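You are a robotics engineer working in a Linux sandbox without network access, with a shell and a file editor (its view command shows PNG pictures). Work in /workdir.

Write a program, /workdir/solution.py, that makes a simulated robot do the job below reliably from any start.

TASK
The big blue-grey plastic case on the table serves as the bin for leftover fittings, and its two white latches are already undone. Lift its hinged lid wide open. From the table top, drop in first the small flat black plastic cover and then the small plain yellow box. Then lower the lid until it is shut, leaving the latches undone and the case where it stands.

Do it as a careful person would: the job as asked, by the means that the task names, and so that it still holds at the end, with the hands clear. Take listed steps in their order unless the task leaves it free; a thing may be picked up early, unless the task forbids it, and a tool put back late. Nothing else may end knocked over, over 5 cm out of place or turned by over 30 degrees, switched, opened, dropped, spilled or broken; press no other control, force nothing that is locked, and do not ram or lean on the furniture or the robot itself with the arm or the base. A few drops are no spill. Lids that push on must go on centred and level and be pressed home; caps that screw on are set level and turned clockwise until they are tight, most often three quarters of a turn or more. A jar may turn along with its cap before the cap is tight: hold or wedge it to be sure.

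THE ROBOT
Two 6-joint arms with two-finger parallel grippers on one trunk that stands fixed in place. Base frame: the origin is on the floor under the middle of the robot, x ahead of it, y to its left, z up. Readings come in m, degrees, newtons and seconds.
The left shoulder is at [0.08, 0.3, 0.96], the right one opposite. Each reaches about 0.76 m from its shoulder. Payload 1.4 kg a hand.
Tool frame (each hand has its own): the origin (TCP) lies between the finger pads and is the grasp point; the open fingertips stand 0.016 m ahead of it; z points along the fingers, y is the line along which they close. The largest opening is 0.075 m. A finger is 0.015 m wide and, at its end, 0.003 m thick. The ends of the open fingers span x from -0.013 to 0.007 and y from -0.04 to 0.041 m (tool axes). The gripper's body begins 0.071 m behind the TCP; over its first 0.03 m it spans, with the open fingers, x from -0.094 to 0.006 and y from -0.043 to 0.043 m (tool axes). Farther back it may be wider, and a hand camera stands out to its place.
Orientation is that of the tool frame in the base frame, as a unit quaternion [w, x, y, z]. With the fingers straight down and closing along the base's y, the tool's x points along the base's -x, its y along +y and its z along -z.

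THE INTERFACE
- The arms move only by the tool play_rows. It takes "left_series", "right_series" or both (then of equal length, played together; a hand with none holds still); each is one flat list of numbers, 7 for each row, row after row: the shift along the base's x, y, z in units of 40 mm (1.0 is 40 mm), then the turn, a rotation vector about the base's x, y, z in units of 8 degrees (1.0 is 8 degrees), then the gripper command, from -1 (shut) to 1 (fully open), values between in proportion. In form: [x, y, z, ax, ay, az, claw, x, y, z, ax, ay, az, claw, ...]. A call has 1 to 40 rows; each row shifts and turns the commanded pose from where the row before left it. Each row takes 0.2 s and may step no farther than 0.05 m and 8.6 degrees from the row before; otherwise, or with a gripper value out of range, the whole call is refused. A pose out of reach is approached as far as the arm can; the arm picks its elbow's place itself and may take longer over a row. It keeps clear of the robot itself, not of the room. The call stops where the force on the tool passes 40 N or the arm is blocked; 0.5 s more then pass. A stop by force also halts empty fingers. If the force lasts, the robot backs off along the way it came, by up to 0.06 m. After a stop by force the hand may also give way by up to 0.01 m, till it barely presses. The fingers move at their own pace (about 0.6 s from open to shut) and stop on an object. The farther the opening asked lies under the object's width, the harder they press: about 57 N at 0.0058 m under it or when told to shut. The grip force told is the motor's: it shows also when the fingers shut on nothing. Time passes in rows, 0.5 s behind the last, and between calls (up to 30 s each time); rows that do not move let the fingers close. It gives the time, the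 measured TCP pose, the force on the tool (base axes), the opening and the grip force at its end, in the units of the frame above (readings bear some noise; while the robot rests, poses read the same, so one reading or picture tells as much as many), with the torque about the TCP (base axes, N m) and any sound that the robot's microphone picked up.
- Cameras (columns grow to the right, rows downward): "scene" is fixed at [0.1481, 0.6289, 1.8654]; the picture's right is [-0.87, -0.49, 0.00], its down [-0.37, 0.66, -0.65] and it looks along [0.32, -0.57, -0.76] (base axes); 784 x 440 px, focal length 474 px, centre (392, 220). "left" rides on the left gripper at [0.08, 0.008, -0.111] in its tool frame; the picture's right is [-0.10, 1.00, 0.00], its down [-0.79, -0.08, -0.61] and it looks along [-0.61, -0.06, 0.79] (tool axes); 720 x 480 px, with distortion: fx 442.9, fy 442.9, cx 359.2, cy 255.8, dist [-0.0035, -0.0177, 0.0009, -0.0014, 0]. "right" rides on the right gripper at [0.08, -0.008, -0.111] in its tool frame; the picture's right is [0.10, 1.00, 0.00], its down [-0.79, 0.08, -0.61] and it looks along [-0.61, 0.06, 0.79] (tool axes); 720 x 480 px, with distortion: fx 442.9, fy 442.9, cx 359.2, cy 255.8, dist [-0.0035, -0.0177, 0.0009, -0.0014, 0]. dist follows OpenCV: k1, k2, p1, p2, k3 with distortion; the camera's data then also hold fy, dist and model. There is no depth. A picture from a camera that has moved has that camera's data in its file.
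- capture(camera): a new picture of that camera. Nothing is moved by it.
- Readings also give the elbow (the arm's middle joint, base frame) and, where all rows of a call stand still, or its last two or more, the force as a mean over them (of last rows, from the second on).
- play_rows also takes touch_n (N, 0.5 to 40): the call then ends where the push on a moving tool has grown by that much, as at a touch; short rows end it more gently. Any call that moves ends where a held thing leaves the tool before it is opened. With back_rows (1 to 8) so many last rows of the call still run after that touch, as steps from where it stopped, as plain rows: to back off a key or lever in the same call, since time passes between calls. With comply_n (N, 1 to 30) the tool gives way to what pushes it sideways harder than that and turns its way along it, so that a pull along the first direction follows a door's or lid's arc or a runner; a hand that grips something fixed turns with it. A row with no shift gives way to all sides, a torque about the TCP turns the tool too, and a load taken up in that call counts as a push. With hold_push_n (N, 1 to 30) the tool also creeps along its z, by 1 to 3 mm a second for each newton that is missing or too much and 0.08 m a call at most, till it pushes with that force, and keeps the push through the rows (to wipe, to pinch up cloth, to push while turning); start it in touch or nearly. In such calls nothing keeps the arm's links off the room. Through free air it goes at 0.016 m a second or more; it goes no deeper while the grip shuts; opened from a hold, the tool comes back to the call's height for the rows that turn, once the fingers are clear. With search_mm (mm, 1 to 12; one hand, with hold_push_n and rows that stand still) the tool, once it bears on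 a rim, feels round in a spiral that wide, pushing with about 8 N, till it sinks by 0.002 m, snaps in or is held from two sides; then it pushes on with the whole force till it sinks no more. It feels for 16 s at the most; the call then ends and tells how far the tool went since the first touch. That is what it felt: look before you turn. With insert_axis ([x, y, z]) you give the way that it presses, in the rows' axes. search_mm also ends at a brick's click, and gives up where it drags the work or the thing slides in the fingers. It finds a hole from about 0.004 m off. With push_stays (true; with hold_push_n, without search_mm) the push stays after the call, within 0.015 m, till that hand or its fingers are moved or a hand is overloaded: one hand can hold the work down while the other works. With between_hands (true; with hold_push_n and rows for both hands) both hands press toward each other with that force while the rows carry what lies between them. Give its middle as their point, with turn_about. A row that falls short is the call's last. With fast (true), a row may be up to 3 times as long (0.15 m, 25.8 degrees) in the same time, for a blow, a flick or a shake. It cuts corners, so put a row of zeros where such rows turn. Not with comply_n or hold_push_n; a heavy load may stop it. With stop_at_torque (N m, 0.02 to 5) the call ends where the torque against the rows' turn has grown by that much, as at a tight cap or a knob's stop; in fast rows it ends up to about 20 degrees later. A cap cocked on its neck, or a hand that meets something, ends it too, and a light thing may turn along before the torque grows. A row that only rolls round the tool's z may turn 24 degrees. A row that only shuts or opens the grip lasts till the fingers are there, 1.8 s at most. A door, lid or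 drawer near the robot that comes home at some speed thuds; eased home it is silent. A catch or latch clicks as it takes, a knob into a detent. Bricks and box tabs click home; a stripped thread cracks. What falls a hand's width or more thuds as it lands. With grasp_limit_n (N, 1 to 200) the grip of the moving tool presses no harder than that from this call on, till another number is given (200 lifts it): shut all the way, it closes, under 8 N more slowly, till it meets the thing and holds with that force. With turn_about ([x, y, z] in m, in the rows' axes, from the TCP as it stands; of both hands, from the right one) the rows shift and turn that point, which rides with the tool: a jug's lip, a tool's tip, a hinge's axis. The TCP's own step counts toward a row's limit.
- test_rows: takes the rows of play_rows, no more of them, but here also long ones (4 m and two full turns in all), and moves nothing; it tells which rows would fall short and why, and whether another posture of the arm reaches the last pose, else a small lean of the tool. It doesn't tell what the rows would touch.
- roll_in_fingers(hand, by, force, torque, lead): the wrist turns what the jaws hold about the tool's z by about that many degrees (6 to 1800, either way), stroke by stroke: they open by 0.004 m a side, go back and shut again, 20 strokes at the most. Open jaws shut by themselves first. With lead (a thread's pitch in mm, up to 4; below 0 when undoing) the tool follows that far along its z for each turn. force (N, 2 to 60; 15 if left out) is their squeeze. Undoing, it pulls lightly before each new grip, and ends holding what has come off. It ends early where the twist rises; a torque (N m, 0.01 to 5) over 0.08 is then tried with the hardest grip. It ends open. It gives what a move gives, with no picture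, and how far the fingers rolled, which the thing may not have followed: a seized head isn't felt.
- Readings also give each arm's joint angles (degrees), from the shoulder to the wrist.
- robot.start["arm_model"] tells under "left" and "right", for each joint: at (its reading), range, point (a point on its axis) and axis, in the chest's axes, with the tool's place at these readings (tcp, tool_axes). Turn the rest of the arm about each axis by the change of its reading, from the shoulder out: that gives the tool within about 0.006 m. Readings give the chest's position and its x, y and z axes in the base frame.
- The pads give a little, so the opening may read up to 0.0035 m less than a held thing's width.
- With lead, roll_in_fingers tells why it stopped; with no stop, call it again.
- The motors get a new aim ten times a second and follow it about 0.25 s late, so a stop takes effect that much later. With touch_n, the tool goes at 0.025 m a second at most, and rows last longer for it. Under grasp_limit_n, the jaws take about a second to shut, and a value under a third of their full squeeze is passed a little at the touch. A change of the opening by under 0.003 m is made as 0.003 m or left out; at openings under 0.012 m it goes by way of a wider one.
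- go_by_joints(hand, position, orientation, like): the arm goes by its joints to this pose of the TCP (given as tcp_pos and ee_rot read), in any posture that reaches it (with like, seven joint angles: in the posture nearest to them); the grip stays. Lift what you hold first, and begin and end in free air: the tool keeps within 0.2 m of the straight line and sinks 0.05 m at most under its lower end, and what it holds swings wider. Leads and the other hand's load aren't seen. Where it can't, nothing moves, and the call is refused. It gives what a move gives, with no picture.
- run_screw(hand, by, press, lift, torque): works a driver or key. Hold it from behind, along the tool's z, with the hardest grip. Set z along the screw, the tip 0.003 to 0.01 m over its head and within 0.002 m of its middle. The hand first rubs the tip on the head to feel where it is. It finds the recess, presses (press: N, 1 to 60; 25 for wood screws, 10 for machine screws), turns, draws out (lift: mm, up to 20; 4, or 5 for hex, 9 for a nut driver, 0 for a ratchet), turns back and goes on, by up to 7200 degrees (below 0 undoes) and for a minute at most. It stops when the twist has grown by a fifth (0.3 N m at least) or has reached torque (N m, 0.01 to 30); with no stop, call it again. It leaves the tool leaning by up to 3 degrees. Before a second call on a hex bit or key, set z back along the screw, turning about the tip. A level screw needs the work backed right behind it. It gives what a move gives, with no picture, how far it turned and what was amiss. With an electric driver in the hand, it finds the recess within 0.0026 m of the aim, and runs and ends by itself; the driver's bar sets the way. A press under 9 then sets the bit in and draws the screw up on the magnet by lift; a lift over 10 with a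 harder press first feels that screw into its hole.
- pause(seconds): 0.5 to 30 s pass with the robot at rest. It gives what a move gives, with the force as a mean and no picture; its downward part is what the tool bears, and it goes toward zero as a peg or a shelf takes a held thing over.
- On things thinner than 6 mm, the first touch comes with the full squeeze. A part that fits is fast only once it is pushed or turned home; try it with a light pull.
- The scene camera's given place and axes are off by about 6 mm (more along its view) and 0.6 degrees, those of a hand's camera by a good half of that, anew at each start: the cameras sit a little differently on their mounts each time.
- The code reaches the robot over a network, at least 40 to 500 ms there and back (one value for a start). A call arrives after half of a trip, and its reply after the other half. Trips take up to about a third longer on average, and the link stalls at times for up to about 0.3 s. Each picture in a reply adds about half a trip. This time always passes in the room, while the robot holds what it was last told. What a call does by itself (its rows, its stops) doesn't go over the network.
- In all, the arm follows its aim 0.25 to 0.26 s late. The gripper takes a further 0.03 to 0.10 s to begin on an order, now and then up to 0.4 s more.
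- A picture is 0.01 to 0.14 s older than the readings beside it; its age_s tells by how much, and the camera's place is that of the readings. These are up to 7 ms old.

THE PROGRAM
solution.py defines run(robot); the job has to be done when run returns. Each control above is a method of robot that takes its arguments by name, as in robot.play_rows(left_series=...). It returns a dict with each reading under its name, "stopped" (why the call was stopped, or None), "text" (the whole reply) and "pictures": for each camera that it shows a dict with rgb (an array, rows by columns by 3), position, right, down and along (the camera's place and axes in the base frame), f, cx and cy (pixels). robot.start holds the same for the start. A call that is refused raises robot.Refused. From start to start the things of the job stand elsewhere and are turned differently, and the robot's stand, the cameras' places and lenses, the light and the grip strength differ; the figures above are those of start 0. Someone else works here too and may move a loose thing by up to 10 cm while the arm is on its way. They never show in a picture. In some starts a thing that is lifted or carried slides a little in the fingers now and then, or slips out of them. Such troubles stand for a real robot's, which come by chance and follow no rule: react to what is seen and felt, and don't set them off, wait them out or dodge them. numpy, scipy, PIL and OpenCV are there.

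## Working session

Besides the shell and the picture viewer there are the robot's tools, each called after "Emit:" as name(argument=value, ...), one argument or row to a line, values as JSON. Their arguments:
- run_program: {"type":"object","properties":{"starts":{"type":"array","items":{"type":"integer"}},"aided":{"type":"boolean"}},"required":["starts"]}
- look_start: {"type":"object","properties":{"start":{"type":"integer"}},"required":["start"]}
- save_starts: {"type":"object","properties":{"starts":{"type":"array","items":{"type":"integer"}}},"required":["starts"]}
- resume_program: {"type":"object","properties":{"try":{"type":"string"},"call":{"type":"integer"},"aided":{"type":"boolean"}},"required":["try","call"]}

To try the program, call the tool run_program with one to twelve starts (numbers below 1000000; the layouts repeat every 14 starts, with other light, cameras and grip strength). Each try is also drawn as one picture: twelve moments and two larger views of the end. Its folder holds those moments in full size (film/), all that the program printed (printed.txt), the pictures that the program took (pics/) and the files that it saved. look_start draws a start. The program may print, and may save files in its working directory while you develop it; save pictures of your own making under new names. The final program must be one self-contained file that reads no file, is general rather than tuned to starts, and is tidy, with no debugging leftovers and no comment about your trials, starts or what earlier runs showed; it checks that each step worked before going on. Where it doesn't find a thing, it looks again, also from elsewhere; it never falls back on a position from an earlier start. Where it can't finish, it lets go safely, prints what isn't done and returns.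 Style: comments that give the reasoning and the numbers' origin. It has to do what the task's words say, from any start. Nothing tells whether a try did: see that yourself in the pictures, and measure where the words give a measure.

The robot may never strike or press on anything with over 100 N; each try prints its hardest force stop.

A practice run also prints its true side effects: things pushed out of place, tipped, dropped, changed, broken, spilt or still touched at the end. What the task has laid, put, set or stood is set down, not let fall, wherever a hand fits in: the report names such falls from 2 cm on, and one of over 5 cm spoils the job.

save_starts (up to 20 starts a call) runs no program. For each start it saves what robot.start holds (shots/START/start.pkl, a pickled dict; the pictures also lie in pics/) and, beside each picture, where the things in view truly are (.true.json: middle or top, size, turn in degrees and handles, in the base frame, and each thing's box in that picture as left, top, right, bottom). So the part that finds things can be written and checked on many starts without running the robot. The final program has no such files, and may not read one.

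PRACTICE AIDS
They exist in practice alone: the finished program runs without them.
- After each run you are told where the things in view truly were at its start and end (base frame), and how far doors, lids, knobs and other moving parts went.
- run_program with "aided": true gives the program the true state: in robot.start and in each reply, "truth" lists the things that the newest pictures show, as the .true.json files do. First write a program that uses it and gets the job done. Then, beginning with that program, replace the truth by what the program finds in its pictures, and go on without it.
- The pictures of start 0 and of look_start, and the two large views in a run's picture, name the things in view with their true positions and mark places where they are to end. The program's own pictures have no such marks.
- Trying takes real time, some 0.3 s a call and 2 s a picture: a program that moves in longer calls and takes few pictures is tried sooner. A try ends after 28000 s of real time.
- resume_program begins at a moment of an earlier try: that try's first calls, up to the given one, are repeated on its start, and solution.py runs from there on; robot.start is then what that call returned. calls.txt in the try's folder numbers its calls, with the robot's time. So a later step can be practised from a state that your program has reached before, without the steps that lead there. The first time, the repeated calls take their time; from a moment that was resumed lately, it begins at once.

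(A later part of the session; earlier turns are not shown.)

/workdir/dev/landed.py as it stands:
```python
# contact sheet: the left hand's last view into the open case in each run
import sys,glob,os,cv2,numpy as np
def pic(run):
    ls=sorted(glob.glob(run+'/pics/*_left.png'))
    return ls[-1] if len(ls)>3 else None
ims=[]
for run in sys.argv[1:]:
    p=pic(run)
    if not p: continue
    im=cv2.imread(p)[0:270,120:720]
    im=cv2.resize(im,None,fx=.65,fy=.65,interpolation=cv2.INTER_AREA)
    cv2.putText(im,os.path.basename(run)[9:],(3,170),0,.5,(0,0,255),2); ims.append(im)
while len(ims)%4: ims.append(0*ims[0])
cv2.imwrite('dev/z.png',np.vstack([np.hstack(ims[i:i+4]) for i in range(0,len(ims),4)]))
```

Emit:
run_program(
  starts=[4035,4036,4037,4038,4039,4040,4041],
)

```text
start 4035: the program ran to its end; ended at 357 s after 151 calls; force stops 0; side effects: none; picture: runs/045_start4035/film.png
truly, at the start (base frame, m): hinge case lid middle [0.62, 0.159, 0.994], turned to -0.0 degrees (shut 0.0, open 100.0); stay cover middle [0.471, -0.137, 0.888], turned 161.0 degrees; hinge case middle [0.62, 0.16, 0.93], turned -30.0 degrees; bit box middle [0.46, -0.01, 0.919], turned -180.0 degrees; hinge case left latch middle [0.434, 0.057, 0.952], turned to 80.0 degrees (shut 0.0, open 80.0); socket parts drawer middle [0.574, 0.157, 0.749], slid to 0.0 (shut 0.0, open 0.372); hinge case right latch middle [0.624, -0.053, 0.952], turned to 80.0 degrees (shut 0.0, open 80.0); pipe bender lever middle [0.582, 0.592, 0.945], turned to 0.0 degrees (shut 0.0, open 100.0); small wall unit middle [0.46, -0.68, 0.725], turned -90.0 degrees; last length of the pipe in the bender middle [0.63, 0.574, 0.92], turned to 0.0 degrees (shut 0.0, open 30.0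); breakers drawer middle [0.574, 0.612, 0.749], slid to 0.0 (shut 0.0, open 0.372)
truly, at the end (base frame, m): hinge case lid middle [0.62, 0.159, 0.994], turned to -0.0 degrees (shut 0.0, open 100.0); stay cover middle [0.631, 0.151, 0.913], turned 174.0 degrees; hinge case middle [0.62, 0.16, 0.93], turned -30.0 degrees; bit box middle [0.503, 0.185, 0.908], turned -101.0 degrees; pipe bender lever middle [0.582, 0.592, 0.945], turned to 0.0 degrees (shut 0.0, open 100.0); cup hinge middle [0.56, 0.302, 0.895], turned -36.0 degrees; cup hinge middle [0.516, 0.224, 0.895], turned -28.0 degrees; cup hinge middle [0.469, 0.146, 0.895], turned -29.0 degrees; last length of the pipe in the bender middle [0.63, 0.574, 0.92], turned to 0.0 degrees (shut 0.0, open 30.0); fourth length of the pipe in the bender middle [0.63, 0.658, 0.92], turned to 0.0 degrees (shut 0.0, open 23.0); hinge case left latch middle [0.434, 0.057, 0.952], turned to 80.0 degrees (shut 0.0, open 80.0)
truly, parts that move: hinge case lid turns from 0 (shut) to 100 (open) degrees: -0 at the start, -0 to 94.6 on the way, -0 at the end; hinge case left latch turns from 0 (shut) to 80 (open) degrees: 80 at the start, 80 to 80 on the way, 80 at the end; socket parts drawer slides from 0 (shut) to 372 (open) mm: 0 at the start, 0 to 0 on the way, 0 at the end; hinge case right latch turns from 0 (shut) to 80 (open) degrees: 80 at the start, 80 to 80 on the way, 80 at the end; pipe bender lever turns from 0 (shut) to 100 (open) degrees: 0 at the start, 0 to 0 on the way, 0 at the end; last length of the pipe in the bender turns from 0 (shut) to 30 (open) degrees: 0 at the start, 0 to 0 on the way, 0 at the end; breakers drawer slides from 0 (shut) to 372 (open) mm: 0 at the start, 0 to 0 on the way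, 0 at the end; fourth length of the pipe in the bender turns from 0 (shut) to 23 (open) degrees: 0 at the start, 0 to 0 on the way, 0 at the end
Done: the cover and the box are in the case, and its lid is shut.

start 4036: the program ran to its end; ended at 365 s after 142 calls; force stops 0; side effects: none; picture: runs/045_start4036/film.png
truly, at the start (base frame, m): hinge case lid middle [0.57, 0.109, 0.994], turned to -0.0 degrees (shut 0.0, open 100.0); stay cover middle [0.404, -0.172, 0.888], turned -165.0 degrees; hinge case middle [0.57, 0.11, 0.93], turned -30.0 degrees; bit box middle [0.41, -0.06, 0.919], turned -180.0 degrees; hinge case right latch middle [0.574, -0.103, 0.952], turned to 80.0 degrees (shut 0.0, open 80.0); hinge case left latch middle [0.384, 0.007, 0.952], turned to 80.0 degrees (shut 0.0, open 80.0); socket parts drawer middle [0.524, 0.107, 0.749], slid to 0.0 (shut 0.0, open 0.372); pipe bender lever middle [0.532, 0.542, 0.945], turned to 0.0 degrees (shut 0.0, open 100.0); last length of the pipe in the bender middle [0.58, 0.524, 0.92], turned to 0.0 degrees (shut 0.0, open 30.0); breakers drawer middle [0.524, 0.562, 0.749], slid to 0.0 (shut 0.0, open 0.372); fourth length of the pipe in the bender middle [0.58, 0.608, 0.92], turned to 0.0 degrees (shut 0.0, open 23.0); third length of the pipe in the bender middle [0.58, 0.631, 0.92], turned to 0.0 degrees (shut 0.0, open 23.0); insulating tape middle [0.79, -0.11, 0.889], turned -90.0 degrees; pipe bender roller middle [0.556, 0.66, 0.92], turned to 0.0 degrees (shut 0.0, open 360.0)
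truly, at the end (base frame, m): hinge case lid middle [0.57, 0.109, 0.994], turned to -0.0 degrees (shut 0.0, open 100.0); stay cover middle [0.502, 0.129, 0.905], turned -131.0 degrees; hinge case middle [0.57, 0.11, 0.93], turned -30.0 degrees; bit box middle [0.562, 0.111, 0.92], turned 100.0 degrees; pipe bender lever middle [0.532, 0.542, 0.945], turned to 0.0 degrees (shut 0.0, open 100.0); cup hinge middle [0.509, 0.252, 0.895], turned -36.0 degrees; last length of the pipe in the bender middle [0.58, 0.524, 0.92], turned to 0.0 degrees (shut 0.0, open 30.0); cup hinge middle [0.464, 0.174, 0.895], turned -28.0 degrees; fourth length of the pipe in the bender middle [0.58, 0.608, 0.92], turned to 0.0 degrees (shut 0.0, open 23.0); pipe bender roller middle [0.556, 0.66, 0.92], turned to 0.0 degrees (shut 0.0, open 360.0); third length of the pipe in the bender middle [0.58, 0.631, 0.92], turned to 0.0 degrees (shut 0.0, open 23.0); cup hinge middle [0.419, 0.096, 0.895], turned -29.0 degrees; breakers drawer middle [0.524, 0.562, 0.749], slid to 0.0 (shut 0.0, open 0.372); cup hinge middle [0.612, 0.191, 0.895], turned -24.0 degrees
truly, parts that move: hinge case lid turns from 0 (shut) to 100 (open) degrees: -0 at the start, -0 to 94.9 on the way, -0 at the end; hinge case right latch turns from 0 (shut) to 80 (open) degrees: 80 at the start, 80 to 80 on the way, 80 at the end; hinge case left latch turns from 0 (shut) to 80 (open) degrees: 80 at the start, 80 to 80 on the way, 80 at the end; socket parts drawer slides from 0 (shut) to 372 (open) mm: 0 at the start, 0 to 0 on the way, 0 at the end; pipe bender lever turns from 0 (shut) to 100 (open) degrees: 0 at the start, 0 to 0 on the way, 0 at the end; last length of the pipe in the bender turns from 0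 (shut) to 30 (open) degrees: 0 at the start, 0 to 0 on the way, 0 at the end; breakers drawer slides from 0 (shut) to 372 (open) mm: 0 at the start, 0 to 0 on the way, 0 at the end; fourth length of the pipe in the bender turns from 0 (shut) to 23 (open) degrees: 0 at the start, 0 to 0 on the way, 0 at the end
Done: the cover and the box are in the case, and its lid is shut.

start 4037: the program ran to its end; ended at 373 s after 167 calls; force stops 0; side effects: none; picture: runs/045_start4037/film.png
truly, at the start (base frame, m): hinge case lid middle [0.57, 0.109, 0.994], turned to -0.0 degrees (shut 0.0, open 100.0); stay cover middle [0.553, -0.163, 0.888], turned -30.0 degrees; hinge case middle [0.57, 0.11, 0.93], turned -30.0 degrees; bit box middle [0.41, -0.06, 0.919], turned -180.0 degrees; hinge case right latch middle [0.574, -0.103, 0.952], turned to 80.0 degrees (shut 0.0, open 80.0); hinge case left latch middle [0.384, 0.007, 0.952], turned to 80.0 degrees (shut 0.0, open 80.0); socket parts drawer middle [0.524, 0.107, 0.749], slid to 0.0 (shut 0.0, open 0.372); breakers drawer middle [0.524, 0.562, 0.749], slid to 0.0 (shut 0.0, open 0.372); insulating tape middle [0.79, -0.11, 0.889], turned -90.0 degrees
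truly, at the end (base frame, m): hinge case lid middle [0.57, 0.11, 0.994], turned to -0.0 degrees (shut 0.0, open 100.0); stay cover middle [0.672, 0.142, 0.898], turned -5.0 degrees; hinge case middle [0.57, 0.11, 0.93], turned -30.0 degrees; bit box middle [0.557, 0.051, 0.906], turned 59.0 degrees; cup hinge middle [0.509, 0.252, 0.895], turned -36.0 degrees; cup hinge middle [0.464, 0.174, 0.895], turned -28.0 degrees; cup hinge middle [0.419, 0.096, 0.895], turned -29.0 degrees; cup hinge middle [0.613, 0.192, 0.895], turned -24.0 degrees
truly, parts that move: hinge case lid turns from 0 (shut) to 100 (open) degrees: -0 at the start, -0 to 95.7 on the way, -0 at the end; hinge case right latch turns from 0 (shut) to 80 (open) degrees: 80 at the start, 80 to 80 on the way, 80 at the end; hinge case left latch turns from 0 (shut) to 80 (open) degrees: 80 at the start, 80 to 80 on the way, 80 at the end; socket parts drawer slides from 0 (shut) to 372 (open) mm: 0 at the start, 0 to 0 on the way, 0 at the end; breakers drawer slides from 0 (shut) to 372 (open) mm: 0 at the start, 0 to 0 on the way, 0 at the end; pipe bender lever turns from 0 (shut) to 100 (open) degrees: 0 at the start, 0 to 0 on the way, 0 at the end
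Done: the cover and the box are in the case, and its lid is shut.

start 4038: the program ran to its end; ended at 366 s after 143 calls; force stops 0; side effects: none; picture: runs/045_start4038/film.png
truly, at the start (base frame, m): hinge case lid middle [0.57, 0.159, 0.994], turned to -0.0 degrees (shut 0.0, open 100.0); stay cover middle [0.488, -0.119, 0.888], turned -14.0 degrees; hinge case middle [0.57, 0.16, 0.93], turned -30.0 degrees; bit box middle [0.41, -0.01, 0.919], turned -180.0 degrees; hinge case right latch middle [0.574, -0.053, 0.952], turned to 80.0 degrees (shut 0.0, open 80.0); pipe bender lever middle [0.532, 0.592, 0.945], turned to 0.0 degrees (shut 0.0, open 100.0); hinge case left latch middle [0.384, 0.057, 0.952], turned to 80.0 degrees (shut 0.0, open 80.0); socket parts drawer middle [0.524, 0.157, 0.749], slid to 0.0 (shut 0.0, open 0.372); last length of the pipe in the bender middle [0.58, 0.574, 0.92], turned to 0.0 degrees (shut 0.0, open 30.0); breakers drawer middle [0.524, 0.612, 0.749], slid to 0.0 (shut 0.0, open 0.372); fourth length of the pipe in the bender middle [0.58, 0.658, 0.92], turned to 0.0 degrees (shut 0.0, open 23.0); small wall unit middle [0.41, -0.68, 0.725], turned -90.0 degrees; third length of the pipe in the bender middle [0.58, 0.681, 0.92], turned to 0.0 degrees (shut 0.0, open 23.0); pipe bender roller middle [0.556, 0.71, 0.92], turned to 0.0 degrees (shut 0.0, open 360.0)
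truly, at the end (base frame, m): hinge case lid middle [0.573, 0.159, 0.994], turned to -0.0 degrees (shut 0.0, open 100.0); stay cover middle [0.573, 0.112, 0.893], turned -44.0 degrees; hinge case middle [0.574, 0.159, 0.93], turned -30.0 degrees; bit box middle [0.484, 0.163, 0.913], turned 9.0 degrees; pipe bender lever middle [0.532, 0.592, 0.945], turned to 0.0 degrees (shut 0.0, open 100.0); cup hinge middle [0.513, 0.301, 0.895], turned -36.0 degrees; cup hinge middle [0.467, 0.223, 0.895], turned -28.0 degrees; last length of the pipe in the bender middle [0.58, 0.574, 0.92], turned to 0.0 degrees (shut 0.0, open 30.0); cup hinge middle [0.422, 0.145, 0.895], turned -30.0 degrees; fourth length of the pipe in the bender middle [0.58, 0.658, 0.92], turned to 0.0 degrees (shut 0.0, open 23.0); pipe bender roller middle [0.556, 0.71, 0.92], turned to 0.0 degrees (shut 0.0, open 360.0); third length of the pipe in the bender middle [0.58, 0.681, 0.92], turned to 0.0 degrees (shut 0.0, open 23.0); hinge case left latch middle [0.387, 0.057, 0.952], turned to 80.0 degrees (shut 0.0, open 80.0); cup hinge middle [0.616, 0.241, 0.895], turned -24.0 degrees; breakers drawer middle [0.524, 0.612, 0.749], slid to 0.0 (shut 0.0, open 0.372); small wall unit middle [0.41, -0.68, 0.725], turned -90.0 degrees
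truly, parts that move: hinge case lid turns from 0 (shut) to 100 (open) degrees: -0 at the start, -0 to 96.7 on the way, -0 at the end; hinge case right latch turns from 0 (shut) to 80 (open) degrees: 80 at the start, 80 to 80 on the way, 80 at the end; pipe bender lever turns from 0 (shut) to 100 (open) degrees: 0 at the start, 0 to 0 on the way, 0 at the end; hinge case left latch turns from 0 (shut) to 80 (open) degrees: 80 at the start, 80 to 80 on the way, 80 at the end; socket parts drawer slides from 0 (shut) to 372 (open) mm: 0 at the start, 0 to 0 on the way, 0 at the end; last length of the pipe in the bender turns from 0 (shut) to 30 (open) degrees: 0 at the start, 0 to 0 on the way, 0 at the end; breakers drawer slides from 0 (shut) to 372 (open) mm: 0 at the start, 0 to 0 on the way, 0 at the end; fourth length of the pipe in the bender turns from 0 (shut) to 23 (open) degrees: 0 at the start, 0 to 0 on the way, 0 at the end
Done: the cover and the box are in the case, and its lid is shut.

start 4039: the program ran to its end; ended at 354 s after 151 calls; force stops 0; side effects: none; picture: runs/045_start4039/film.png
truly, at the start (base frame, m): hinge case lid middle [0.57, 0.159, 0.994], turned to -0.0 degrees (shut 0.0, open 100.0); stay cover middle [0.503, -0.121, 0.888], turned 116.0 degrees; hinge case middle [0.57, 0.16, 0.93], turned -30.0 degrees; bit box middle [0.41, -0.01, 0.919], turned -180.0 degrees; hinge case right latch middle [0.574, -0.053, 0.952], turned to 80.0 degrees (shut 0.0, open 80.0); pipe bender lever middle [0.532, 0.592, 0.945], turned to 0.0 degrees (shut 0.0, open 100.0); hinge case left latch middle [0.384, 0.057, 0.952], turned to 80.0 degrees (shut 0.0, open 80.0); socket parts drawer middle [0.524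, 0.157, 0.749], slid to 0.0 (shut 0.0, open 0.372); last length of the pipe in the bender middle [0.58, 0.574, 0.92], turned to 0.0 degrees (shut 0.0, open 30.0); breakers drawer middle [0.524, 0.612, 0.749], slid to 0.0 (shut 0.0, open 0.372); small wall unit middle [0.41, -0.68, 0.725], turned -90.0 degrees; pipe bender roller middle [0.556, 0.71, 0.92], turned to 0.0 degrees (shut 0.0, open 360.0)
truly, at the end (base frame, m): hinge case lid middle [0.571, 0.159, 0.994], turned to -0.0 degrees (shut 0.0, open 100.0); stay cover middle [0.465, 0.159, 0.893], turned 147.0 degrees; hinge case middle [0.571, 0.16, 0.93], turned -30.0 degrees; bit box middle [0.512, 0.12, 0.914], turned 105.0 degrees; pipe bender lever middle [0.532, 0.592, 0.945], turned to 0.0 degrees (shut 0.0, open 100.0); cup hinge middle [0.51, 0.302, 0.895], turned -36.0 degrees; cup hinge middle [0.465, 0.224, 0.895], turned -28.0 degrees; last length of the pipe in the bender middle [0.58, 0.574, 0.92], turned to 0.0 degrees (shut 0.0, open 30.0); cup hinge middle [0.42, 0.146, 0.895], turned -29.0 degrees; pipe bender roller middle [0.556, 0.71, 0.92], turned to 0.0 degrees (shut 0.0, open 360.0); cup hinge middle [0.614, 0.241, 0.895], turned -24.0 degrees; hinge case left latch middle [0.385, 0.057, 0.952], turned to 80.0 degrees (shut 0.0, open 80.0); cup hinge middle [0.569, 0.164, 0.895], turned -35.0 degrees; breakers drawer middle [0.524, 0.612, 0.749], slid to 0.0 (shut 0.0, open 0.372); small wall unit middle [0.41, -0.68, 0.725], turned -90.0 degrees
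truly, parts that move: hinge case lid turns from 0 (shut) to 100 (open) degrees: -0 at the start, -0 to 97.5 on the way, -0 at the end; hinge case right latch turns from 0 (shut) to 80 (open) degrees: 80 at the start, 80 to 80 on the way, 80 at the end; pipe bender lever turns from 0 (shut) to 100 (open) degrees: 0 at the start, 0 to 0 on the way, 0 at the end; hinge case left latch turns from 0 (shut) to 80 (open) degrees: 80 at the start, 80 to 80 on the way, 80 at the end; socket parts drawer slides from 0 (shut) to 372 (open) mm: 0 at the start, 0 to 0 on the way, 0 at the end; last length of the pipe in the bender turns from 0 (shut) to 30 (open) degrees: 0 at the start, 0 to 0 on the way, 0 at the end; breakers drawer slides from 0 (shut) to 372 (open) mm: 0 at the start, 0 to 0 on the way, 0 at the end; pipe bender roller turns from 0 (shut) to 360 (open) degrees: 0 at the start, 0 to 0 on the way, 0 at the end
Done: the cover and the box are in the case, and its lid is shut.

start 4040: the program ran to its end; ended at 371 s after 153 calls; force stops 0; side effects: none; picture: runs/045_start4040/film.png
truly, at the start (base frame, m): hinge case lid middle [0.57, 0.159, 0.994], turned to -0.0 degrees (shut 0.0, open 100.0); stay cover middle [0.453, -0.125, 0.888], turned 15.0 degrees; hinge case middle [0.57, 0.16, 0.93], turned -30.0 degrees; bit box middle [0.41, -0.01, 0.919], turned -180.0 degrees; hinge case right latch middle [0.574, -0.053, 0.952], turned to 80.0 degrees (shut 0.0, open 80.0); pipe bender lever middle [0.532, 0.592, 0.945], turned to 0.0 degrees (shut 0.0, open 100.0); hinge case left latch middle [0.384, 0.057, 0.952], turned to 80.0 degrees (shut 0.0, open 80.0); socket parts drawer middle [0.524, 0.157, 0.749], slid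 to 0.0 (shut 0.0, open 0.372); last length of the pipe in the bender middle [0.58, 0.574, 0.92], turned to 0.0 degrees (shut 0.0, open 30.0); breakers drawer middle [0.524, 0.612, 0.749], slid to 0.0 (shut 0.0, open 0.372); fourth length of the pipe in the bender middle [0.58, 0.658, 0.92], turned to 0.0 degrees (shut 0.0, open 23.0); small wall unit middle [0.41, -0.68, 0.725], turned -90.0 degrees; pipe bender roller middle [0.556, 0.71, 0.92], turned to 0.0 degrees (shut 0.0, open 360.0); second length of the pipe in the bender middle [0.58, 0.705, 0.92], turned to 0.0 degrees (shut 0.0, open 23.0)
truly, at the end (base frame, m): hinge case lid middle [0.57, 0.16, 0.994], turned to -0.0 degrees (shut 0.0, open 100.0); stay cover middle [0.566, 0.112, 0.893], turned -12.0 degrees; hinge case middle [0.57, 0.16, 0.93], turned -30.0 degrees; bit box middle [0.628, 0.087, 0.913], turned 67.0 degrees; pipe bender lever middle [0.532, 0.592, 0.945], turned to 0.0 degrees (shut 0.0, open 100.0); cup hinge middle [0.509, 0.302, 0.895], turned -36.0 degrees; cup hinge middle [0.464, 0.224, 0.895], turned -28.0 degrees; last length of the pipe in the bender middle [0.58, 0.574, 0.92], turned to 0.0 degrees (shut 0.0, open 30.0); cup hinge middle [0.419, 0.146, 0.895], turned -29.0 degrees; fourth length of the pipe in the bender middle [0.58, 0.658, 0.92], turned to 0.0 degrees (shut 0.0, open 23.0); pipe bender roller middle [0.556, 0.71, 0.92], turned to 0.0 degrees (shut 0.0, open 360.0); second length of the pipe in the bender middle [0.58, 0.705, 0.92], turned to 0.0 degrees (shut 0.0, open 23.0); cup hinge middle [0.612, 0.242, 0.895], turned -24.0 degrees; hinge case left latch middle [0.384, 0.058, 0.952], turned to 80.0 degrees (shut 0.0, open 80.0); cup hinge middle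 [0.568, 0.165, 0.895], turned -35.0 degrees; small wall unit middle [0.41, -0.68, 0.725], turned -90.0 degrees
truly, parts that move: hinge case lid turns from 0 (shut) to 100 (open) degrees: -0 at the start, -0 to 96.4 on the way, -0 at the end; hinge case right latch turns from 0 (shut) to 80 (open) degrees: 80 at the start, 80 to 80 on the way, 80 at the end; pipe bender lever turns from 0 (shut) to 100 (open) degrees: 0 at the start, 0 to 0 on the way, 0 at the end; hinge case left latch turns from 0 (shut) to 80 (open) degrees: 80 at the start, 80 to 80 on the way, 80 at the end; socket parts drawer slides from 0 (shut) to 372 (open) mm: 0 at the start, 0 to 0 on the way, 0 at the end; last length of the pipe in the bender turns from 0 (shut) to 30 (open) degrees: 0 at the start, 0 to 0 on the way, 0 at the end; breakers drawer slides from 0 (shut) to 372 (open) mm: 0 at the start, 0 to 0 on the way, 0 at the end; fourth length of the pipe in the bender turns from 0 (shut) to 23 (open) degrees: 0 at the start, 0 to 0 on the way, 0 at the end
Done: the cover and the box are in the case, and its lid is shut.

start 4041: the program ran to its end; ended at 358 s after 143 calls; force stops 0; side effects: none; picture: runs/045_start4041/film.png
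truly, at the start (base frame, m): hinge case lid middle [0.57, 0.159, 0.994], turned to -0.0 degrees (shut 0.0, open 100.0); stay cover middle [0.496, -0.117, 0.888], turned -162.0 degrees; hinge case middle [0.57, 0.16, 0.93], turned -30.0 degrees; bit box middle [0.41, -0.01, 0.919], turned -180.0 degrees; hinge case right latch middle [0.574, -0.053, 0.952], turned to 80.0 degrees (shut 0.0, open 80.0); pipe bender lever middle [0.532, 0.592, 0.945], turned to 0.0 degrees (shut 0.0, open 100.0); hinge case left latch middle [0.384, 0.057, 0.952], turned to 80.0 degrees (shut 0.0, open 80.0); socket parts drawer middle [0.524, 0.157, 0.749], slid to 0.0 (shut 0.0, open 0.372); last length of the pipe in the bender middle [0.58, 0.574, 0.92], turned to 0.0 degrees (shut 0.0, open 30.0); breakers drawer middle [0.524, 0.612, 0.749], slid to 0.0 (shut 0.0, open 0.372); small wall unit middle [0.41, -0.68, 0.725], turned -90.0 degrees; pipe bender roller middle [0.556, 0.71, 0.92], turned to 0.0 degrees (shut 0.0, open 360.0)
truly, at the end (base frame, m): hinge case lid middle [0.573, 0.159, 0.994], turned to -0.0 degrees (shut 0.0, open 100.0); stay cover middle [0.472, 0.164, 0.899], turned -28.0 degrees; hinge case middle [0.573, 0.159, 0.93], turned -30.0 degrees; bit box middle [0.556, 0.11, 0.907], turned -115.0 degrees; pipe bender lever middle [0.532, 0.592, 0.945], turned to 0.0 degrees (shut 0.0, open 100.0); cup hinge middle [0.512, 0.301, 0.895], turned -36.0 degrees; cup hinge middle [0.467, 0.223, 0.895], turned -29.0 degrees; last length of the pipe in the bender middle [0.58, 0.574, 0.92], turned to 0.0 degrees (shut 0.0, open 30.0); cup hinge middle [0.422, 0.145, 0.895], turned -29.0 degrees; pipe bender roller middle [0.556, 0.71, 0.92], turned to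 0.0 degrees (shut 0.0, open 360.0); cup hinge middle [0.615, 0.241, 0.895], turned -24.0 degrees; hinge case left latch middle [0.387, 0.057, 0.952], turned to 80.0 degrees (shut 0.0, open 80.0); cup hinge middle [0.571, 0.164, 0.895], turned -35.0 degrees; breakers drawer middle [0.524, 0.612, 0.749], slid to 0.0 (shut 0.0, open 0.372); small wall unit middle [0.41, -0.68, 0.725], turned -90.0 degrees
truly, parts that move: hinge case lid turns from 0 (shut) to 100 (open) degrees: -0 at the start, -0 to 97.3 on the way, -0 at the end; hinge case right latch turns from 0 (shut) to 80 (open) degrees: 80 at the start, 80 to 80 on the way, 80 at the end; pipe bender lever turns from 0 (shut) to 100 (open) degrees: 0 at the start, 0 to 0 on the way, 0 at the end; hinge case left latch turns from 0 (shut) to 80 (open) degrees: 80 at the start, 80 to 80 on the way, 80 at the end; socket parts drawer slides from 0 (shut) to 372 (open) mm: 0 at the start, 0 to 0 on the way, 0 at the end; last length of the pipe in the bender turns from 0 (shut) to 30 (open) degrees: 0 at the start, 0 to 0 on the way, 0 at the end; breakers drawer slides from 0 (shut) to 372 (open) mm: 0 at the start, 0 to 0 on the way, 0 at the end; pipe bender roller turns from 0 (shut) to 360 (open) degrees: 0 at the start, 0 to 0 on the way, 0 at the end
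Done: the cover and the box are in the case, and its lid is shut.
```

Emit:
run_program(
  starts=[4042,4043,4044,4045,4046,4047,4048],
)

```text
start 4042: the program ran to its end; ended at 379 s after 143 calls; force stops 0; side effects: none; picture: runs/046_start4042/film.png
truly, at the start (base frame, m): hinge case lid middle [0.57, 0.209, 0.994], turned to -0.0 degrees (shut 0.0, open 100.0); stay cover middle [0.481, -0.072, 0.888], turned 144.0 degrees; hinge case middle [0.57, 0.21, 0.93], turned -30.0 degrees; bit box middle [0.41, 0.04, 0.919], turned -180.0 degrees; hinge case left latch middle [0.384, 0.107, 0.952], turned to 80.0 degrees (shut 0.0, open 80.0); socket parts drawer middle [0.524, 0.207, 0.749], slid to 0.0 (shut 0.0, open 0.372); hinge case right latch middle [0.574, -0.003, 0.952], turned to 80.0 degrees (shut 0.0, open 80.0); pipe bender lever middle [0.532, 0.642, 0.945], turned to 0.0 degrees (shut 0.0, open 100.0); small wall unit middle [0.41, -0.63, 0.725], turned -90.0 degrees; last length of the pipe in the bender middle [0.58, 0.624, 0.92], turned to 0.0 degrees (shut 0.0, open 30.0); breakers drawer middle [0.524, 0.662, 0.749], slid to 0.0 (shut 0.0, open 0.372); fourth length of the pipe in the bender middle [0.58, 0.708, 0.92], turned to 0.0 degrees (shut 0.0, open 23.0)
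truly, at the end (base frame, m): hinge case lid middle [0.57, 0.21, 0.994], turned to -0.0 degrees (shut 0.0, open 100.0); stay cover middle [0.589, 0.264, 0.91], turned -155.0 degrees; hinge case middle [0.57, 0.21, 0.93], turned -30.0 degrees; bit box middle [0.57, 0.164, 0.9], turned -134.0 degrees; cup hinge middle [0.509, 0.352, 0.895], turned -36.0 degrees; cup hinge middle [0.464, 0.274, 0.895], turned -28.0 degrees; cup hinge middle [0.419, 0.196, 0.895], turned -29.0 degrees; pipe bender lever middle [0.532, 0.642, 0.945], turned to 0.0 degrees (shut 0.0, open 100.0); last length of the pipe in the bender middle [0.58, 0.624, 0.92], turned to 0.0 degrees (shut 0.0, open 30.0); hinge case left latch middle [0.384, 0.108, 0.952], turned to 80.0 degrees (shut 0.0, open 80.0); cup hinge middle [0.612, 0.292, 0.895], turned -24.0 degrees; cup hinge middle [0.568, 0.215, 0.895], turned -35.0 degrees; small wall unit middle [0.41, -0.63, 0.725], turned -90.0 degrees; fourth length of the pipe in the bender middle [0.58, 0.708, 0.92], turned to 0.0 degrees (shut 0.0, open 23.0); cup hinge middle [0.522, 0.135, 0.895], turned -32.0 degrees
truly, parts that move: hinge case lid turns from 0 (shut) to 100 (open) degrees: -0 at the start, -0 to 96 on the way, -0 at the end; hinge case left latch turns from 0 (shut) to 80 (open) degrees: 80 at the start, 80 to 80 on the way, 80 at the end; socket parts drawer slides from 0 (shut) to 372 (open) mm: 0 at the start, 0 to 0 on the way, 0 at the end; hinge case right latch turns from 0 (shut) to 80 (open) degrees: 80 at the start, 80 to 80 on the way, 80 at the end; pipe bender lever turns from 0 (shut) to 100 (open) degrees: 0 at the start, 0 to 0 on the way, 0 at the end; last length of the pipe in the bender turns from 0 (shut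) to 30 (open) degrees: 0 at the start, 0 to 0 on the way, 0 at the end; breakers drawer slides from 0 (shut) to 372 (open) mm: 0 at the start, 0 to 0 on the way, 0 at the end; fourth length of the pipe in the bender turns from 0 (shut) to 23 (open) degrees: 0 at the start, 0 to 0 on the way, 0 at the end
Done: the cover and the box are in the case, and its lid is shut.

start 4043: the program ran to its end; ended at 408 s after 146 calls; force stops 0; side effects: none; picture: runs/046_start4043/film.png
truly, at the start (base frame, m): hinge case lid middle [0.57, 0.159, 0.994], turned to -0.0 degrees (shut 0.0, open 100.0); stay cover middle [0.396, -0.117, 0.888], turned 13.0 degrees; hinge case middle [0.57, 0.16, 0.93], turned -30.0 degrees; bit box middle [0.41, -0.01, 0.919], turned -180.0 degrees; hinge case right latch middle [0.574, -0.053, 0.952], turned to 80.0 degrees (shut 0.0, open 80.0); pipe bender lever middle [0.532, 0.592, 0.945], turned to 0.0 degrees (shut 0.0, open 100.0); hinge case left latch middle [0.384, 0.057, 0.952], turned to 80.0 degrees (shut 0.0, open 80.0); socket parts drawer middle [0.524, 0.157, 0.749], slid to 0.0 (shut 0.0, open 0.372); last length of the pipe in the bender middle [0.58, 0.574, 0.92], turned to 0.0 degrees (shut 0.0, open 30.0); breakers drawer middle [0.524, 0.612, 0.749], slid to 0.0 (shut 0.0, open 0.372); fourth length of the pipe in the bender middle [0.58, 0.658, 0.92], turned to 0.0 degrees (shut 0.0, open 23.0); small wall unit middle [0.41, -0.68, 0.725], turned -90.0 degrees; third length of the pipe in the bender middle [0.58, 0.681, 0.92], turned to 0.0 degrees (shut 0.0, open 23.0)
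truly, at the end (base frame, m): hinge case lid middle [0.57, 0.159, 0.994], turned to -0.0 degrees (shut 0.0, open 100.0); stay cover middle [0.548, 0.211, 0.905], turned 65.0 degrees; hinge case middle [0.57, 0.16, 0.93], turned -30.0 degrees; bit box middle [0.574, 0.117, 0.9], turned 66.0 degrees; pipe bender lever middle [0.532, 0.592, 0.945], turned to 0.0 degrees (shut 0.0, open 100.0); cup hinge middle [0.509, 0.302, 0.895], turned -36.0 degrees; cup hinge middle [0.464, 0.224, 0.895], turned -28.0 degrees; last length of the pipe in the bender middle [0.58, 0.574, 0.92], turned to 0.0 degrees (shut 0.0, open 30.0); cup hinge middle [0.419, 0.146, 0.895], turned -29.0 degrees; fourth length of the pipe in the bender middle [0.58, 0.658, 0.92], turned to 0.0 degrees (shut 0.0, open 23.0); third length of the pipe in the bender middle [0.58, 0.681, 0.92], turned to 0.0 degrees (shut 0.0, open 23.0); cup hinge middle [0.612, 0.241, 0.895], turned -24.0 degrees; hinge case left latch middle [0.384, 0.058, 0.952], turned to 80.0 degrees (shut 0.0, open 80.0); breakers drawer middle [0.524, 0.612, 0.749], slid to 0.0 (shut 0.0, open 0.372); cup hinge middle [0.568, 0.165, 0.895], turned -35.0 degrees; small wall unit middle [0.41, -0.68, 0.725], turned -90.0 degrees
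truly, parts that move: hinge case lid turns from 0 (shut) to 100 (open) degrees: -0 at the start, -0 to 97.1 on the way, -0 at the end; hinge case right latch turns from 0 (shut) to 80 (open) degrees: 80 at the start, 80 to 80 on the way, 80 at the end; pipe bender lever turns from 0 (shut) to 100 (open) degrees: 0 at the start, 0 to 0 on the way, 0 at the end; hinge case left latch turns from 0 (shut) to 80 (open) degrees: 80 at the start, 80 to 80 on the way, 80 at the end; socket parts drawer slides from 0 (shut) to 372 (open) mm: 0 at the start, 0 to 0 on the way, 0 at the end; last length of the pipe in the bender turns from 0 (shut) to 30 (open) degrees: 0 at the start, 0 to 0 on the way, 0 at the end; breakers drawer slides from 0 (shut) to 372 (open) mm: 0 at the start, 0 to 0 on the way, 0 at the end; fourth length of the pipe in the bender turns from 0 (shut) to 23 (open) degrees: 0 at the start, 0 to 0 on the way, 0 at the end
Done: the cover and the box are in the case, and its lid is shut.

start 4044: the program ran to its end; ended at 451 s after 160 calls; force stops 0; side effects: none; picture: runs/046_start4044/film.png
truly, at the start (base frame, m): hinge case lid middle [0.57, 0.159, 0.994], turned to -0.0 degrees (shut 0.0, open 100.0); stay cover middle [0.432, -0.131, 0.888], turned -17.0 degrees; hinge case middle [0.57, 0.16, 0.93], turned -30.0 degrees; bit box middle [0.41, -0.01, 0.919], turned -180.0 degrees; hinge case right latch middle [0.574, -0.053, 0.952], turned to 80.0 degrees (shut 0.0, open 80.0); pipe bender lever middle [0.532, 0.592, 0.945], turned to 0.0 degrees (shut 0.0, open 100.0); hinge case left latch middle [0.384, 0.057, 0.952], turned to 80.0 degrees (shut 0.0, open 80.0); socket parts drawer middle [0.524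, 0.157, 0.749], slid to 0.0 (shut 0.0, open 0.372); last length of the pipe in the bender middle [0.58, 0.574, 0.92], turned to 0.0 degrees (shut 0.0, open 30.0); breakers drawer middle [0.524, 0.612, 0.749], slid to 0.0 (shut 0.0, open 0.372); fourth length of the pipe in the bender middle [0.58, 0.658, 0.92], turned to 0.0 degrees (shut 0.0, open 23.0); small wall unit middle [0.41, -0.68, 0.725], turned -90.0 degrees; third length of the pipe in the bender middle [0.58, 0.681, 0.92], turned to 0.0 degrees (shut 0.0, open 23.0); second length of the pipe in the bender middle [0.58, 0.705, 0.92], turned to 0.0 degrees (shut 0.0, open 23.0)
truly, at the end (base frame, m): hinge case lid middle [0.57, 0.16, 0.994], turned to -0.0 degrees (shut 0.0, open 100.0); stay cover middle [0.575, 0.117, 0.898], turned -42.0 degrees; hinge case middle [0.57, 0.16, 0.93], turned -30.0 degrees; bit box middle [0.609, 0.053, 0.908], turned 121.0 degrees; pipe bender lever middle [0.532, 0.592, 0.945], turned to 0.0 degrees (shut 0.0, open 100.0); cup hinge middle [0.509, 0.302, 0.895], turned -36.0 degrees; cup hinge middle [0.464, 0.224, 0.895], turned -28.0 degrees; last length of the pipe in the bender middle [0.58, 0.574, 0.92], turned to 0.0 degrees (shut 0.0, open 30.0); cup hinge middle [0.419, 0.146, 0.895], turned -29.0 degrees; fourth length of the pipe in the bender middle [0.58, 0.658, 0.92], turned to 0.0 degrees (shut 0.0, open 23.0); third length of the pipe in the bender middle [0.58, 0.681, 0.92], turned to 0.0 degrees (shut 0.0, open 23.0); cup hinge middle [0.612, 0.242, 0.895], turned -24.0 degrees; second length of the pipe in the bender middle [0.58, 0.705, 0.92], turned to 0.0 degrees (shut 0.0, open 23.0); hinge case left latch middle [0.384, 0.058, 0.952],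 turned to 80.0 degrees (shut 0.0, open 80.0); cup hinge middle [0.568, 0.165, 0.895], turned -35.0 degrees; breakers drawer middle [0.524, 0.612, 0.749], slid to 0.0 (shut 0.0, open 0.372)
truly, parts that move: hinge case lid turns from 0 (shut) to 100 (open) degrees: -0 at the start, -0 to 96.3 on the way, -0 at the end; hinge case right latch turns from 0 (shut) to 80 (open) degrees: 80 at the start, 80 to 80 on the way, 80 at the end; pipe bender lever turns from 0 (shut) to 100 (open) degrees: 0 at the start, 0 to 0 on the way, 0 at the end; hinge case left latch turns from 0 (shut) to 80 (open) degrees: 80 at the start, 80 to 80 on the way, 80 at the end; socket parts drawer slides from 0 (shut) to 372 (open) mm: 0 at the start, 0 to 0 on the way, 0 at the end; last length of the pipe in the bender turns from 0 (shut) to 30 (open) degrees: 0 at the start, 0 to 0 on the way, 0 at the end; breakers drawer slides from 0 (shut) to 372 (open) mm: 0 at the start, 0 to 0 on the way, 0 at the end; fourth length of the pipe in the bender turns from 0 (shut) to 23 (open) degrees: 0 at the start, 0 to 0 on the way, 0 at the end
The black cover is not where it was seen.
Done: the cover and the box are in the case, and its lid is shut.

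start 4045: the program ran to its end; ended at 380 s after 142 calls; force stops 0; side effects: none; picture: runs/046_start4045/film.png
truly, at the start (base frame, m): hinge case lid middle [0.57, 0.109, 0.994], turned to -0.0 degrees (shut 0.0, open 100.0); stay cover middle [0.407, -0.181, 0.888], turned -144.0 degrees; hinge case middle [0.57, 0.11, 0.93], turned -30.0 degrees; bit box middle [0.41, -0.06, 0.919], turned -180.0 degrees; hinge case right latch middle [0.574, -0.103, 0.952], turned to 80.0 degrees (shut 0.0, open 80.0); hinge case left latch middle [0.384, 0.007, 0.952], turned to 80.0 degrees (shut 0.0, open 80.0); socket parts drawer middle [0.524, 0.107, 0.749], slid to 0.0 (shut 0.0, open 0.372); breakers drawer middle [0.524, 0.562, 0.749], slid to 0.0 (shut 0.0, open 0.372); insulating tape middle [0.79, -0.11, 0.889], turned -90.0 degrees
truly, at the end (base frame, m): hinge case lid middle [0.57, 0.109, 0.994], turned to -0.0 degrees (shut 0.0, open 100.0); stay cover middle [0.625, 0.146, 0.898], turned 176.0 degrees; hinge case middle [0.57, 0.11, 0.93], turned -30.0 degrees; bit box middle [0.468, 0.12, 0.92], turned 1.0 degrees; cup hinge middle [0.509, 0.252, 0.895], turned -36.0 degrees; cup hinge middle [0.465, 0.175, 0.895], turned -28.0 degrees; cup hinge middle [0.419, 0.096, 0.895], turned -29.0 degrees; cup hinge middle [0.612, 0.192, 0.895], turned -24.0 degrees
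truly, parts that move: hinge case lid turns from 0 (shut) to 100 (open) degrees: -0 at the start, -0 to 96.5 on the way, -0 at the end; hinge case right latch turns from 0 (shut) to 80 (open) degrees: 80 at the start, 80 to 80 on the way, 80 at the end; hinge case left latch turns from 0 (shut) to 80 (open) degrees: 80 at the start, 80 to 80 on the way, 80 at the end; socket parts drawer slides from 0 (shut) to 372 (open) mm: 0 at the start, 0 to 0 on the way, 0 at the end; breakers drawer slides from 0 (shut) to 372 (open) mm: 0 at the start, 0 to 0 on the way, 0 at the end
Done: the cover and the box are in the case, and its lid is shut.

start 4046: the program ran to its end; ended at 339 s after 142 calls; force stops 0; side effects: none; picture: runs/046_start4046/film.png
truly, at the start (base frame, m): hinge case lid middle [0.57, 0.109, 0.994], turned to -0.0 degrees (shut 0.0, open 100.0); stay cover middle [0.384, -0.188, 0.888], turned 175.0 degrees; hinge case middle [0.57, 0.11, 0.93], turned -30.0 degrees; bit box middle [0.41, -0.06, 0.919], turned -180.0 degrees; hinge case right latch middle [0.574, -0.103, 0.952], turned to 80.0 degrees (shut 0.0, open 80.0); hinge case left latch middle [0.384, 0.007, 0.952], turned to 80.0 degrees (shut 0.0, open 80.0); socket parts drawer middle [0.524, 0.107, 0.749], slid to 0.0 (shut 0.0, open 0.372); pipe bender lever middle [0.532, 0.542, 0.945], turned to 0.0 degrees (shut 0.0, open 100.0); last length of the pipe in the bender middle [0.58, 0.524, 0.92], turned to 0.0 degrees (shut 0.0, open 30.0); breakers drawer middle [0.524, 0.562, 0.749], slid to 0.0 (shut 0.0, open 0.372); fourth length of the pipe in the bender middle [0.58, 0.608, 0.92], turned to 0.0 degrees (shut 0.0, open 23.0); third length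 of the pipe in the bender middle [0.58, 0.631, 0.92], turned to 0.0 degrees (shut 0.0, open 23.0); insulating tape middle [0.79, -0.11, 0.889], turned -90.0 degrees
truly, at the end (base frame, m): hinge case lid middle [0.57, 0.109, 0.994], turned to -0.0 degrees (shut 0.0, open 100.0); stay cover middle [0.575, 0.064, 0.893], turned 159.0 degrees; hinge case middle [0.57, 0.11, 0.93], turned -30.0 degrees; bit box middle [0.514, 0.19, 0.911], turned -21.0 degrees; pipe bender lever middle [0.532, 0.542, 0.945], turned to 0.0 degrees (shut 0.0, open 100.0); cup hinge middle [0.511, 0.254, 0.895], turned -33.0 degrees; last length of the pipe in the bender middle [0.58, 0.524, 0.92], turned to 0.0 degrees (shut 0.0, open 30.0); fourth length of the pipe in the bender middle [0.58, 0.608, 0.92], turned to 0.0 degrees (shut 0.0, open 23.0); third length of the pipe in the bender middle [0.58, 0.631, 0.92], turned to 0.0 degrees (shut 0.0, open 23.0); cup hinge middle [0.419, 0.096, 0.895], turned -29.0 degrees; breakers drawer middle [0.524, 0.562, 0.749], slid to 0.0 (shut 0.0, open 0.372)
truly, parts that move: hinge case lid turns from 0 (shut) to 100 (open) degrees: -0 at the start, -0 to 94.7 on the way, -0 at the end; hinge case right latch turns from 0 (shut) to 80 (open) degrees: 80 at the start, 80 to 80 on the way, 80 at the end; hinge case left latch turns from 0 (shut) to 80 (open) degrees: 80 at the start, 80 to 80 on the way, 80 at the end; socket parts drawer slides from 0 (shut) to 372 (open) mm: 0 at the start, 0 to 0 on the way, 0 at the end; pipe bender lever turns from 0 (shut) to 100 (open) degrees: 0 at the start, 0 to 0 on the way, 0 at the end; last length of the pipe in the bender turns from 0 (shut) to 30 (open) degrees: 0 at the start, 0 to 0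 on the way, 0 at the end; breakers drawer slides from 0 (shut) to 372 (open) mm: 0 at the start, 0 to 0 on the way, 0 at the end; fourth length of the pipe in the bender turns from 0 (shut) to 23 (open) degrees: 0 at the start, 0 to 0 on the way, 0 at the end
Done: the cover and the box are in the case, and its lid is shut.

start 4047: the program ran to its end; ended at 355 s after 142 calls; force stops 0; side effects: none; picture: runs/046_start4047/film.png
truly, at the start (base frame, m): hinge case lid middle [0.57, 0.159, 0.994], turned to -0.0 degrees (shut 0.0, open 100.0); stay cover middle [0.373, -0.121, 0.888], turned 72.0 degrees; hinge case middle [0.57, 0.16, 0.93], turned -30.0 degrees; bit box middle [0.41, -0.01, 0.919], turned -180.0 degrees; hinge case right latch middle [0.574, -0.053, 0.952], turned to 80.0 degrees (shut 0.0, open 80.0); pipe bender lever middle [0.532, 0.592, 0.945], turned to 0.0 degrees (shut 0.0, open 100.0); hinge case left latch middle [0.384, 0.057, 0.952], turned to 80.0 degrees (shut 0.0, open 80.0); socket parts drawer middle [0.524, 0.157, 0.749], slid to 0.0 (shut 0.0, open 0.372); last length of the pipe in the bender middle [0.58, 0.574, 0.92], turned to 0.0 degrees (shut 0.0, open 30.0); breakers drawer middle [0.524, 0.612, 0.749], slid to 0.0 (shut 0.0, open 0.372); fourth length of the pipe in the bender middle [0.58, 0.658, 0.92], turned to 0.0 degrees (shut 0.0, open 23.0); small wall unit middle [0.41, -0.68, 0.725], turned -90.0 degrees; third length of the pipe in the bender middle [0.58, 0.681, 0.92], turned to 0.0 degrees (shut 0.0, open 23.0); second length of the pipe in the bender middle [0.58, 0.705, 0.92], turned to 0.0 degrees (shut 0.0, open 23.0)
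truly, at the end (base frame, m): hinge case lid middle [0.57, 0.16, 0.994], turned to -0.0 degrees (shut 0.0, open 100.0); stay cover middle [0.464, 0.16, 0.893], turned -40.0 degrees; hinge case middle [0.57, 0.16, 0.93], turned -30.0 degrees; bit box middle [0.467, 0.173, 0.94], turned -110.0 degrees; pipe bender lever middle [0.532, 0.592, 0.945], turned to 0.0 degrees (shut 0.0, open 100.0); cup hinge middle [0.509, 0.302, 0.895], turned -36.0 degrees; last length of the pipe in the bender middle [0.58, 0.574, 0.92], turned to 0.0 degrees (shut 0.0, open 30.0); cup hinge middle [0.418, 0.143, 0.895], turned -34.0 degrees; fourth length of the pipe in the bender middle [0.58, 0.658, 0.92], turned to 0.0 degrees (shut 0.0, open 23.0); third length of the pipe in the bender middle [0.58, 0.681, 0.92], turned to 0.0 degrees (shut 0.0, open 23.0); second length of the pipe in the bender middle [0.58, 0.705, 0.92], turned to 0.0 degrees (shut 0.0, open 23.0); cup hinge middle [0.612, 0.242, 0.895], turned -24.0 degrees; hinge case left latch middle [0.384, 0.058, 0.952], turned to 80.0 degrees (shut 0.0, open 80.0); cup hinge middle [0.568, 0.165, 0.895], turned -35.0 degrees; small wall unit middle [0.41, -0.68, 0.725], turned -90.0 degrees
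truly, parts that move: hinge case lid turns from 0 (shut) to 100 (open) degrees: -0 at the start, -0 to 98.9 on the way, -0 at the end; hinge case right latch turns from 0 (shut) to 80 (open) degrees: 80 at the start, 80 to 80 on the way, 80 at the end; pipe bender lever turns from 0 (shut) to 100 (open) degrees: 0 at the start, 0 to 0 on the way, 0 at the end; hinge case left latch turns from 0 (shut) to 80 (open) degrees: 80 at the start, 80 to 80 on the way, 80 at the end; socket parts drawer slides from 0 (shut) to 372 (open) mm: 0 at the start, 0 to 0 on the way, 0 at the end; last length of the pipe in the bender turns from 0 (shut) to 30 (open) degrees: 0 at the start, 0 to 0 on the way, 0 at the end; breakers drawer slides from 0 (shut) to 372 (open) mm: 0 at the start, 0 to 0 on the way, 0 at the end; fourth length of the pipe in the bender turns from 0 (shut) to 23 (open) degrees: 0 at the start, 0 to 0 on the way, 0 at the end
Done: the cover and the box are in the case, and its lid is shut.

start 4048: the program ran to its end; ended at 371 s after 149 calls; force stops 0; side effects: none; picture: runs/046_start4048/film.png
truly, at the start (base frame, m): hinge case lid middle [0.57, 0.159, 0.994], turned to -0.0 degrees (shut 0.0, open 100.0); stay cover middle [0.396, -0.116, 0.888], turned 12.0 degrees; hinge case middle [0.57, 0.16, 0.93], turned -30.0 degrees; bit box middle [0.41, -0.01, 0.919], turned -180.0 degrees; hinge case right latch middle [0.574, -0.053, 0.952], turned to 80.0 degrees (shut 0.0, open 80.0); pipe bender lever middle [0.532, 0.592, 0.945], turned to 0.0 degrees (shut 0.0, open 100.0); hinge case left latch middle [0.384, 0.057, 0.952], turned to 80.0 degrees (shut 0.0, open 80.0); socket parts drawer middle [0.524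, 0.157, 0.749], slid to 0.0 (shut 0.0, open 0.372); last length of the pipe in the bender middle [0.58, 0.574, 0.92], turned to 0.0 degrees (shut 0.0, open 30.0); breakers drawer middle [0.524, 0.612, 0.749], slid to 0.0 (shut 0.0, open 0.372); fourth length of the pipe in the bender middle [0.58, 0.658, 0.92], turned to 0.0 degrees (shut 0.0, open 23.0); small wall unit middle [0.41, -0.68, 0.725], turned -90.0 degrees; third length of the pipe in the bender middle [0.58, 0.681, 0.92], turned to 0.0 degrees (shut 0.0, open 23.0); pipe bender roller middle [0.556, 0.71, 0.92], turned to 0.0 degrees (shut 0.0, open 360.0); second length of the pipe in the bender middle [0.58, 0.705, 0.92], turned to 0.0 degrees (shut 0.0, open 23.0)
truly, at the end (base frame, m): hinge case lid middle [0.58, 0.151, 0.994], turned to -0.0 degrees (shut 0.0, open 100.0); stay cover middle [0.522, 0.145, 0.905], turned -104.0 degrees; hinge case middle [0.581, 0.151, 0.93], turned -33.0 degrees; bit box middle [0.578, 0.113, 0.918], turned 52.0 degrees; pipe bender lever middle [0.532, 0.592, 0.945], turned to 0.0 degrees (shut 0.0, open 100.0); cup hinge middle [0.527, 0.296, 0.895], turned -39.0 degrees; cup hinge middle [0.478, 0.22, 0.895], turned -31.0 degrees; last length of the pipe in the bender middle [0.58, 0.574, 0.92], turned to 0.0 degrees (shut 0.0, open 30.0); cup hinge middle [0.429, 0.145, 0.895], turned -32.0 degrees; fourth length of the pipe in the bender middle [0.58, 0.658, 0.92], turned to 0.0 degrees (shut 0.0, open 23.0); third length of the pipe in the bender middle [0.58, 0.681, 0.92], turned to 0.0 degrees (shut 0.0, open 23.0); pipe bender roller middle [0.556, 0.71, 0.92], turned to 0.0 degrees (shut 0.0, open 360.0); second length of the pipe in the bender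 middle [0.58, 0.705, 0.92], turned to 0.0 degrees (shut 0.0, open 23.0); hinge case left latch middle [0.389, 0.058, 0.952], turned to 80.0 degrees (shut 0.0, open 80.0); first length of the pipe in the bender middle [0.58, 0.728, 0.92], turned to 0.0 degrees (shut 0.0, open 12.0); cup hinge middle [0.627, 0.23, 0.895], turned -27.0 degrees
truly, parts that move: hinge case lid turns from 0 (shut) to 100 (open) degrees: -0 at the start, -0 to 96.9 on the way, -0 at the end; hinge case right latch turns from 0 (shut) to 80 (open) degrees: 80 at the start, 80 to 80 on the way, 80 at the end; pipe bender lever turns from 0 (shut) to 100 (open) degrees: 0 at the start, 0 to 0 on the way, 0 at the end; hinge case left latch turns from 0 (shut) to 80 (open) degrees: 80 at the start, 80 to 80 on the way, 80 at the end; socket parts drawer slides from 0 (shut) to 372 (open) mm: 0 at the start, 0 to 0 on the way, 0 at the end; last length of the pipe in the bender turns from 0 (shut) to 30 (open) degrees: 0 at the start, 0 to 0 on the way, 0 at the end; breakers drawer slides from 0 (shut) to 372 (open) mm: 0 at the start, 0 to 0 on the way, 0 at the end; fourth length of the pipe in the bender turns from 0 (shut) to 23 (open) degrees: 0 at the start, 0 to 0 on the way, 0 at the end
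Done: the cover and the box are in the case, and its lid is shut.
```

```bash
cd /workdir && cp solution.py old/final_9665907c.py; ls runs/046_start4047/pics runs/046_start4048/pics | grep -v json | tr '\n' ' '; python3 dev/landed.py runs/045_* runs/046_*; cp dev/z.png dev/z1.png
```

```text
runs/046_start4047/pics: 000_left.png 000_right.png 000_scene.png 007_scene.png 011_right.png 015_left.png 019_left.png 024_right.png 028_right.png 039_left.png 058_scene.png 062_right.png 068_left.png 074_right.png 077_right.png 081_right.png 086_right.png 105_right.png 110_left.png 116_right.png 135_right.png 139_left.png 151_right.png 154_right.png 171_scene.png 174_right.png  runs/046_start4048/pics: 000_left.png 000_right.png 000_scene.png 007_scene.png 011_right.png 015_left.png 019_left.png 024_right.png 028_right.png 039_left.png 058_scene.png 062_right.png 068_left.png 073_right.png 077_right.png 084_left.png 113_right.png 118_left.png 124_right.png 143_right.png 147_left.png 159_right.png 162_right.png 179_scene.png 182_right.png 
```

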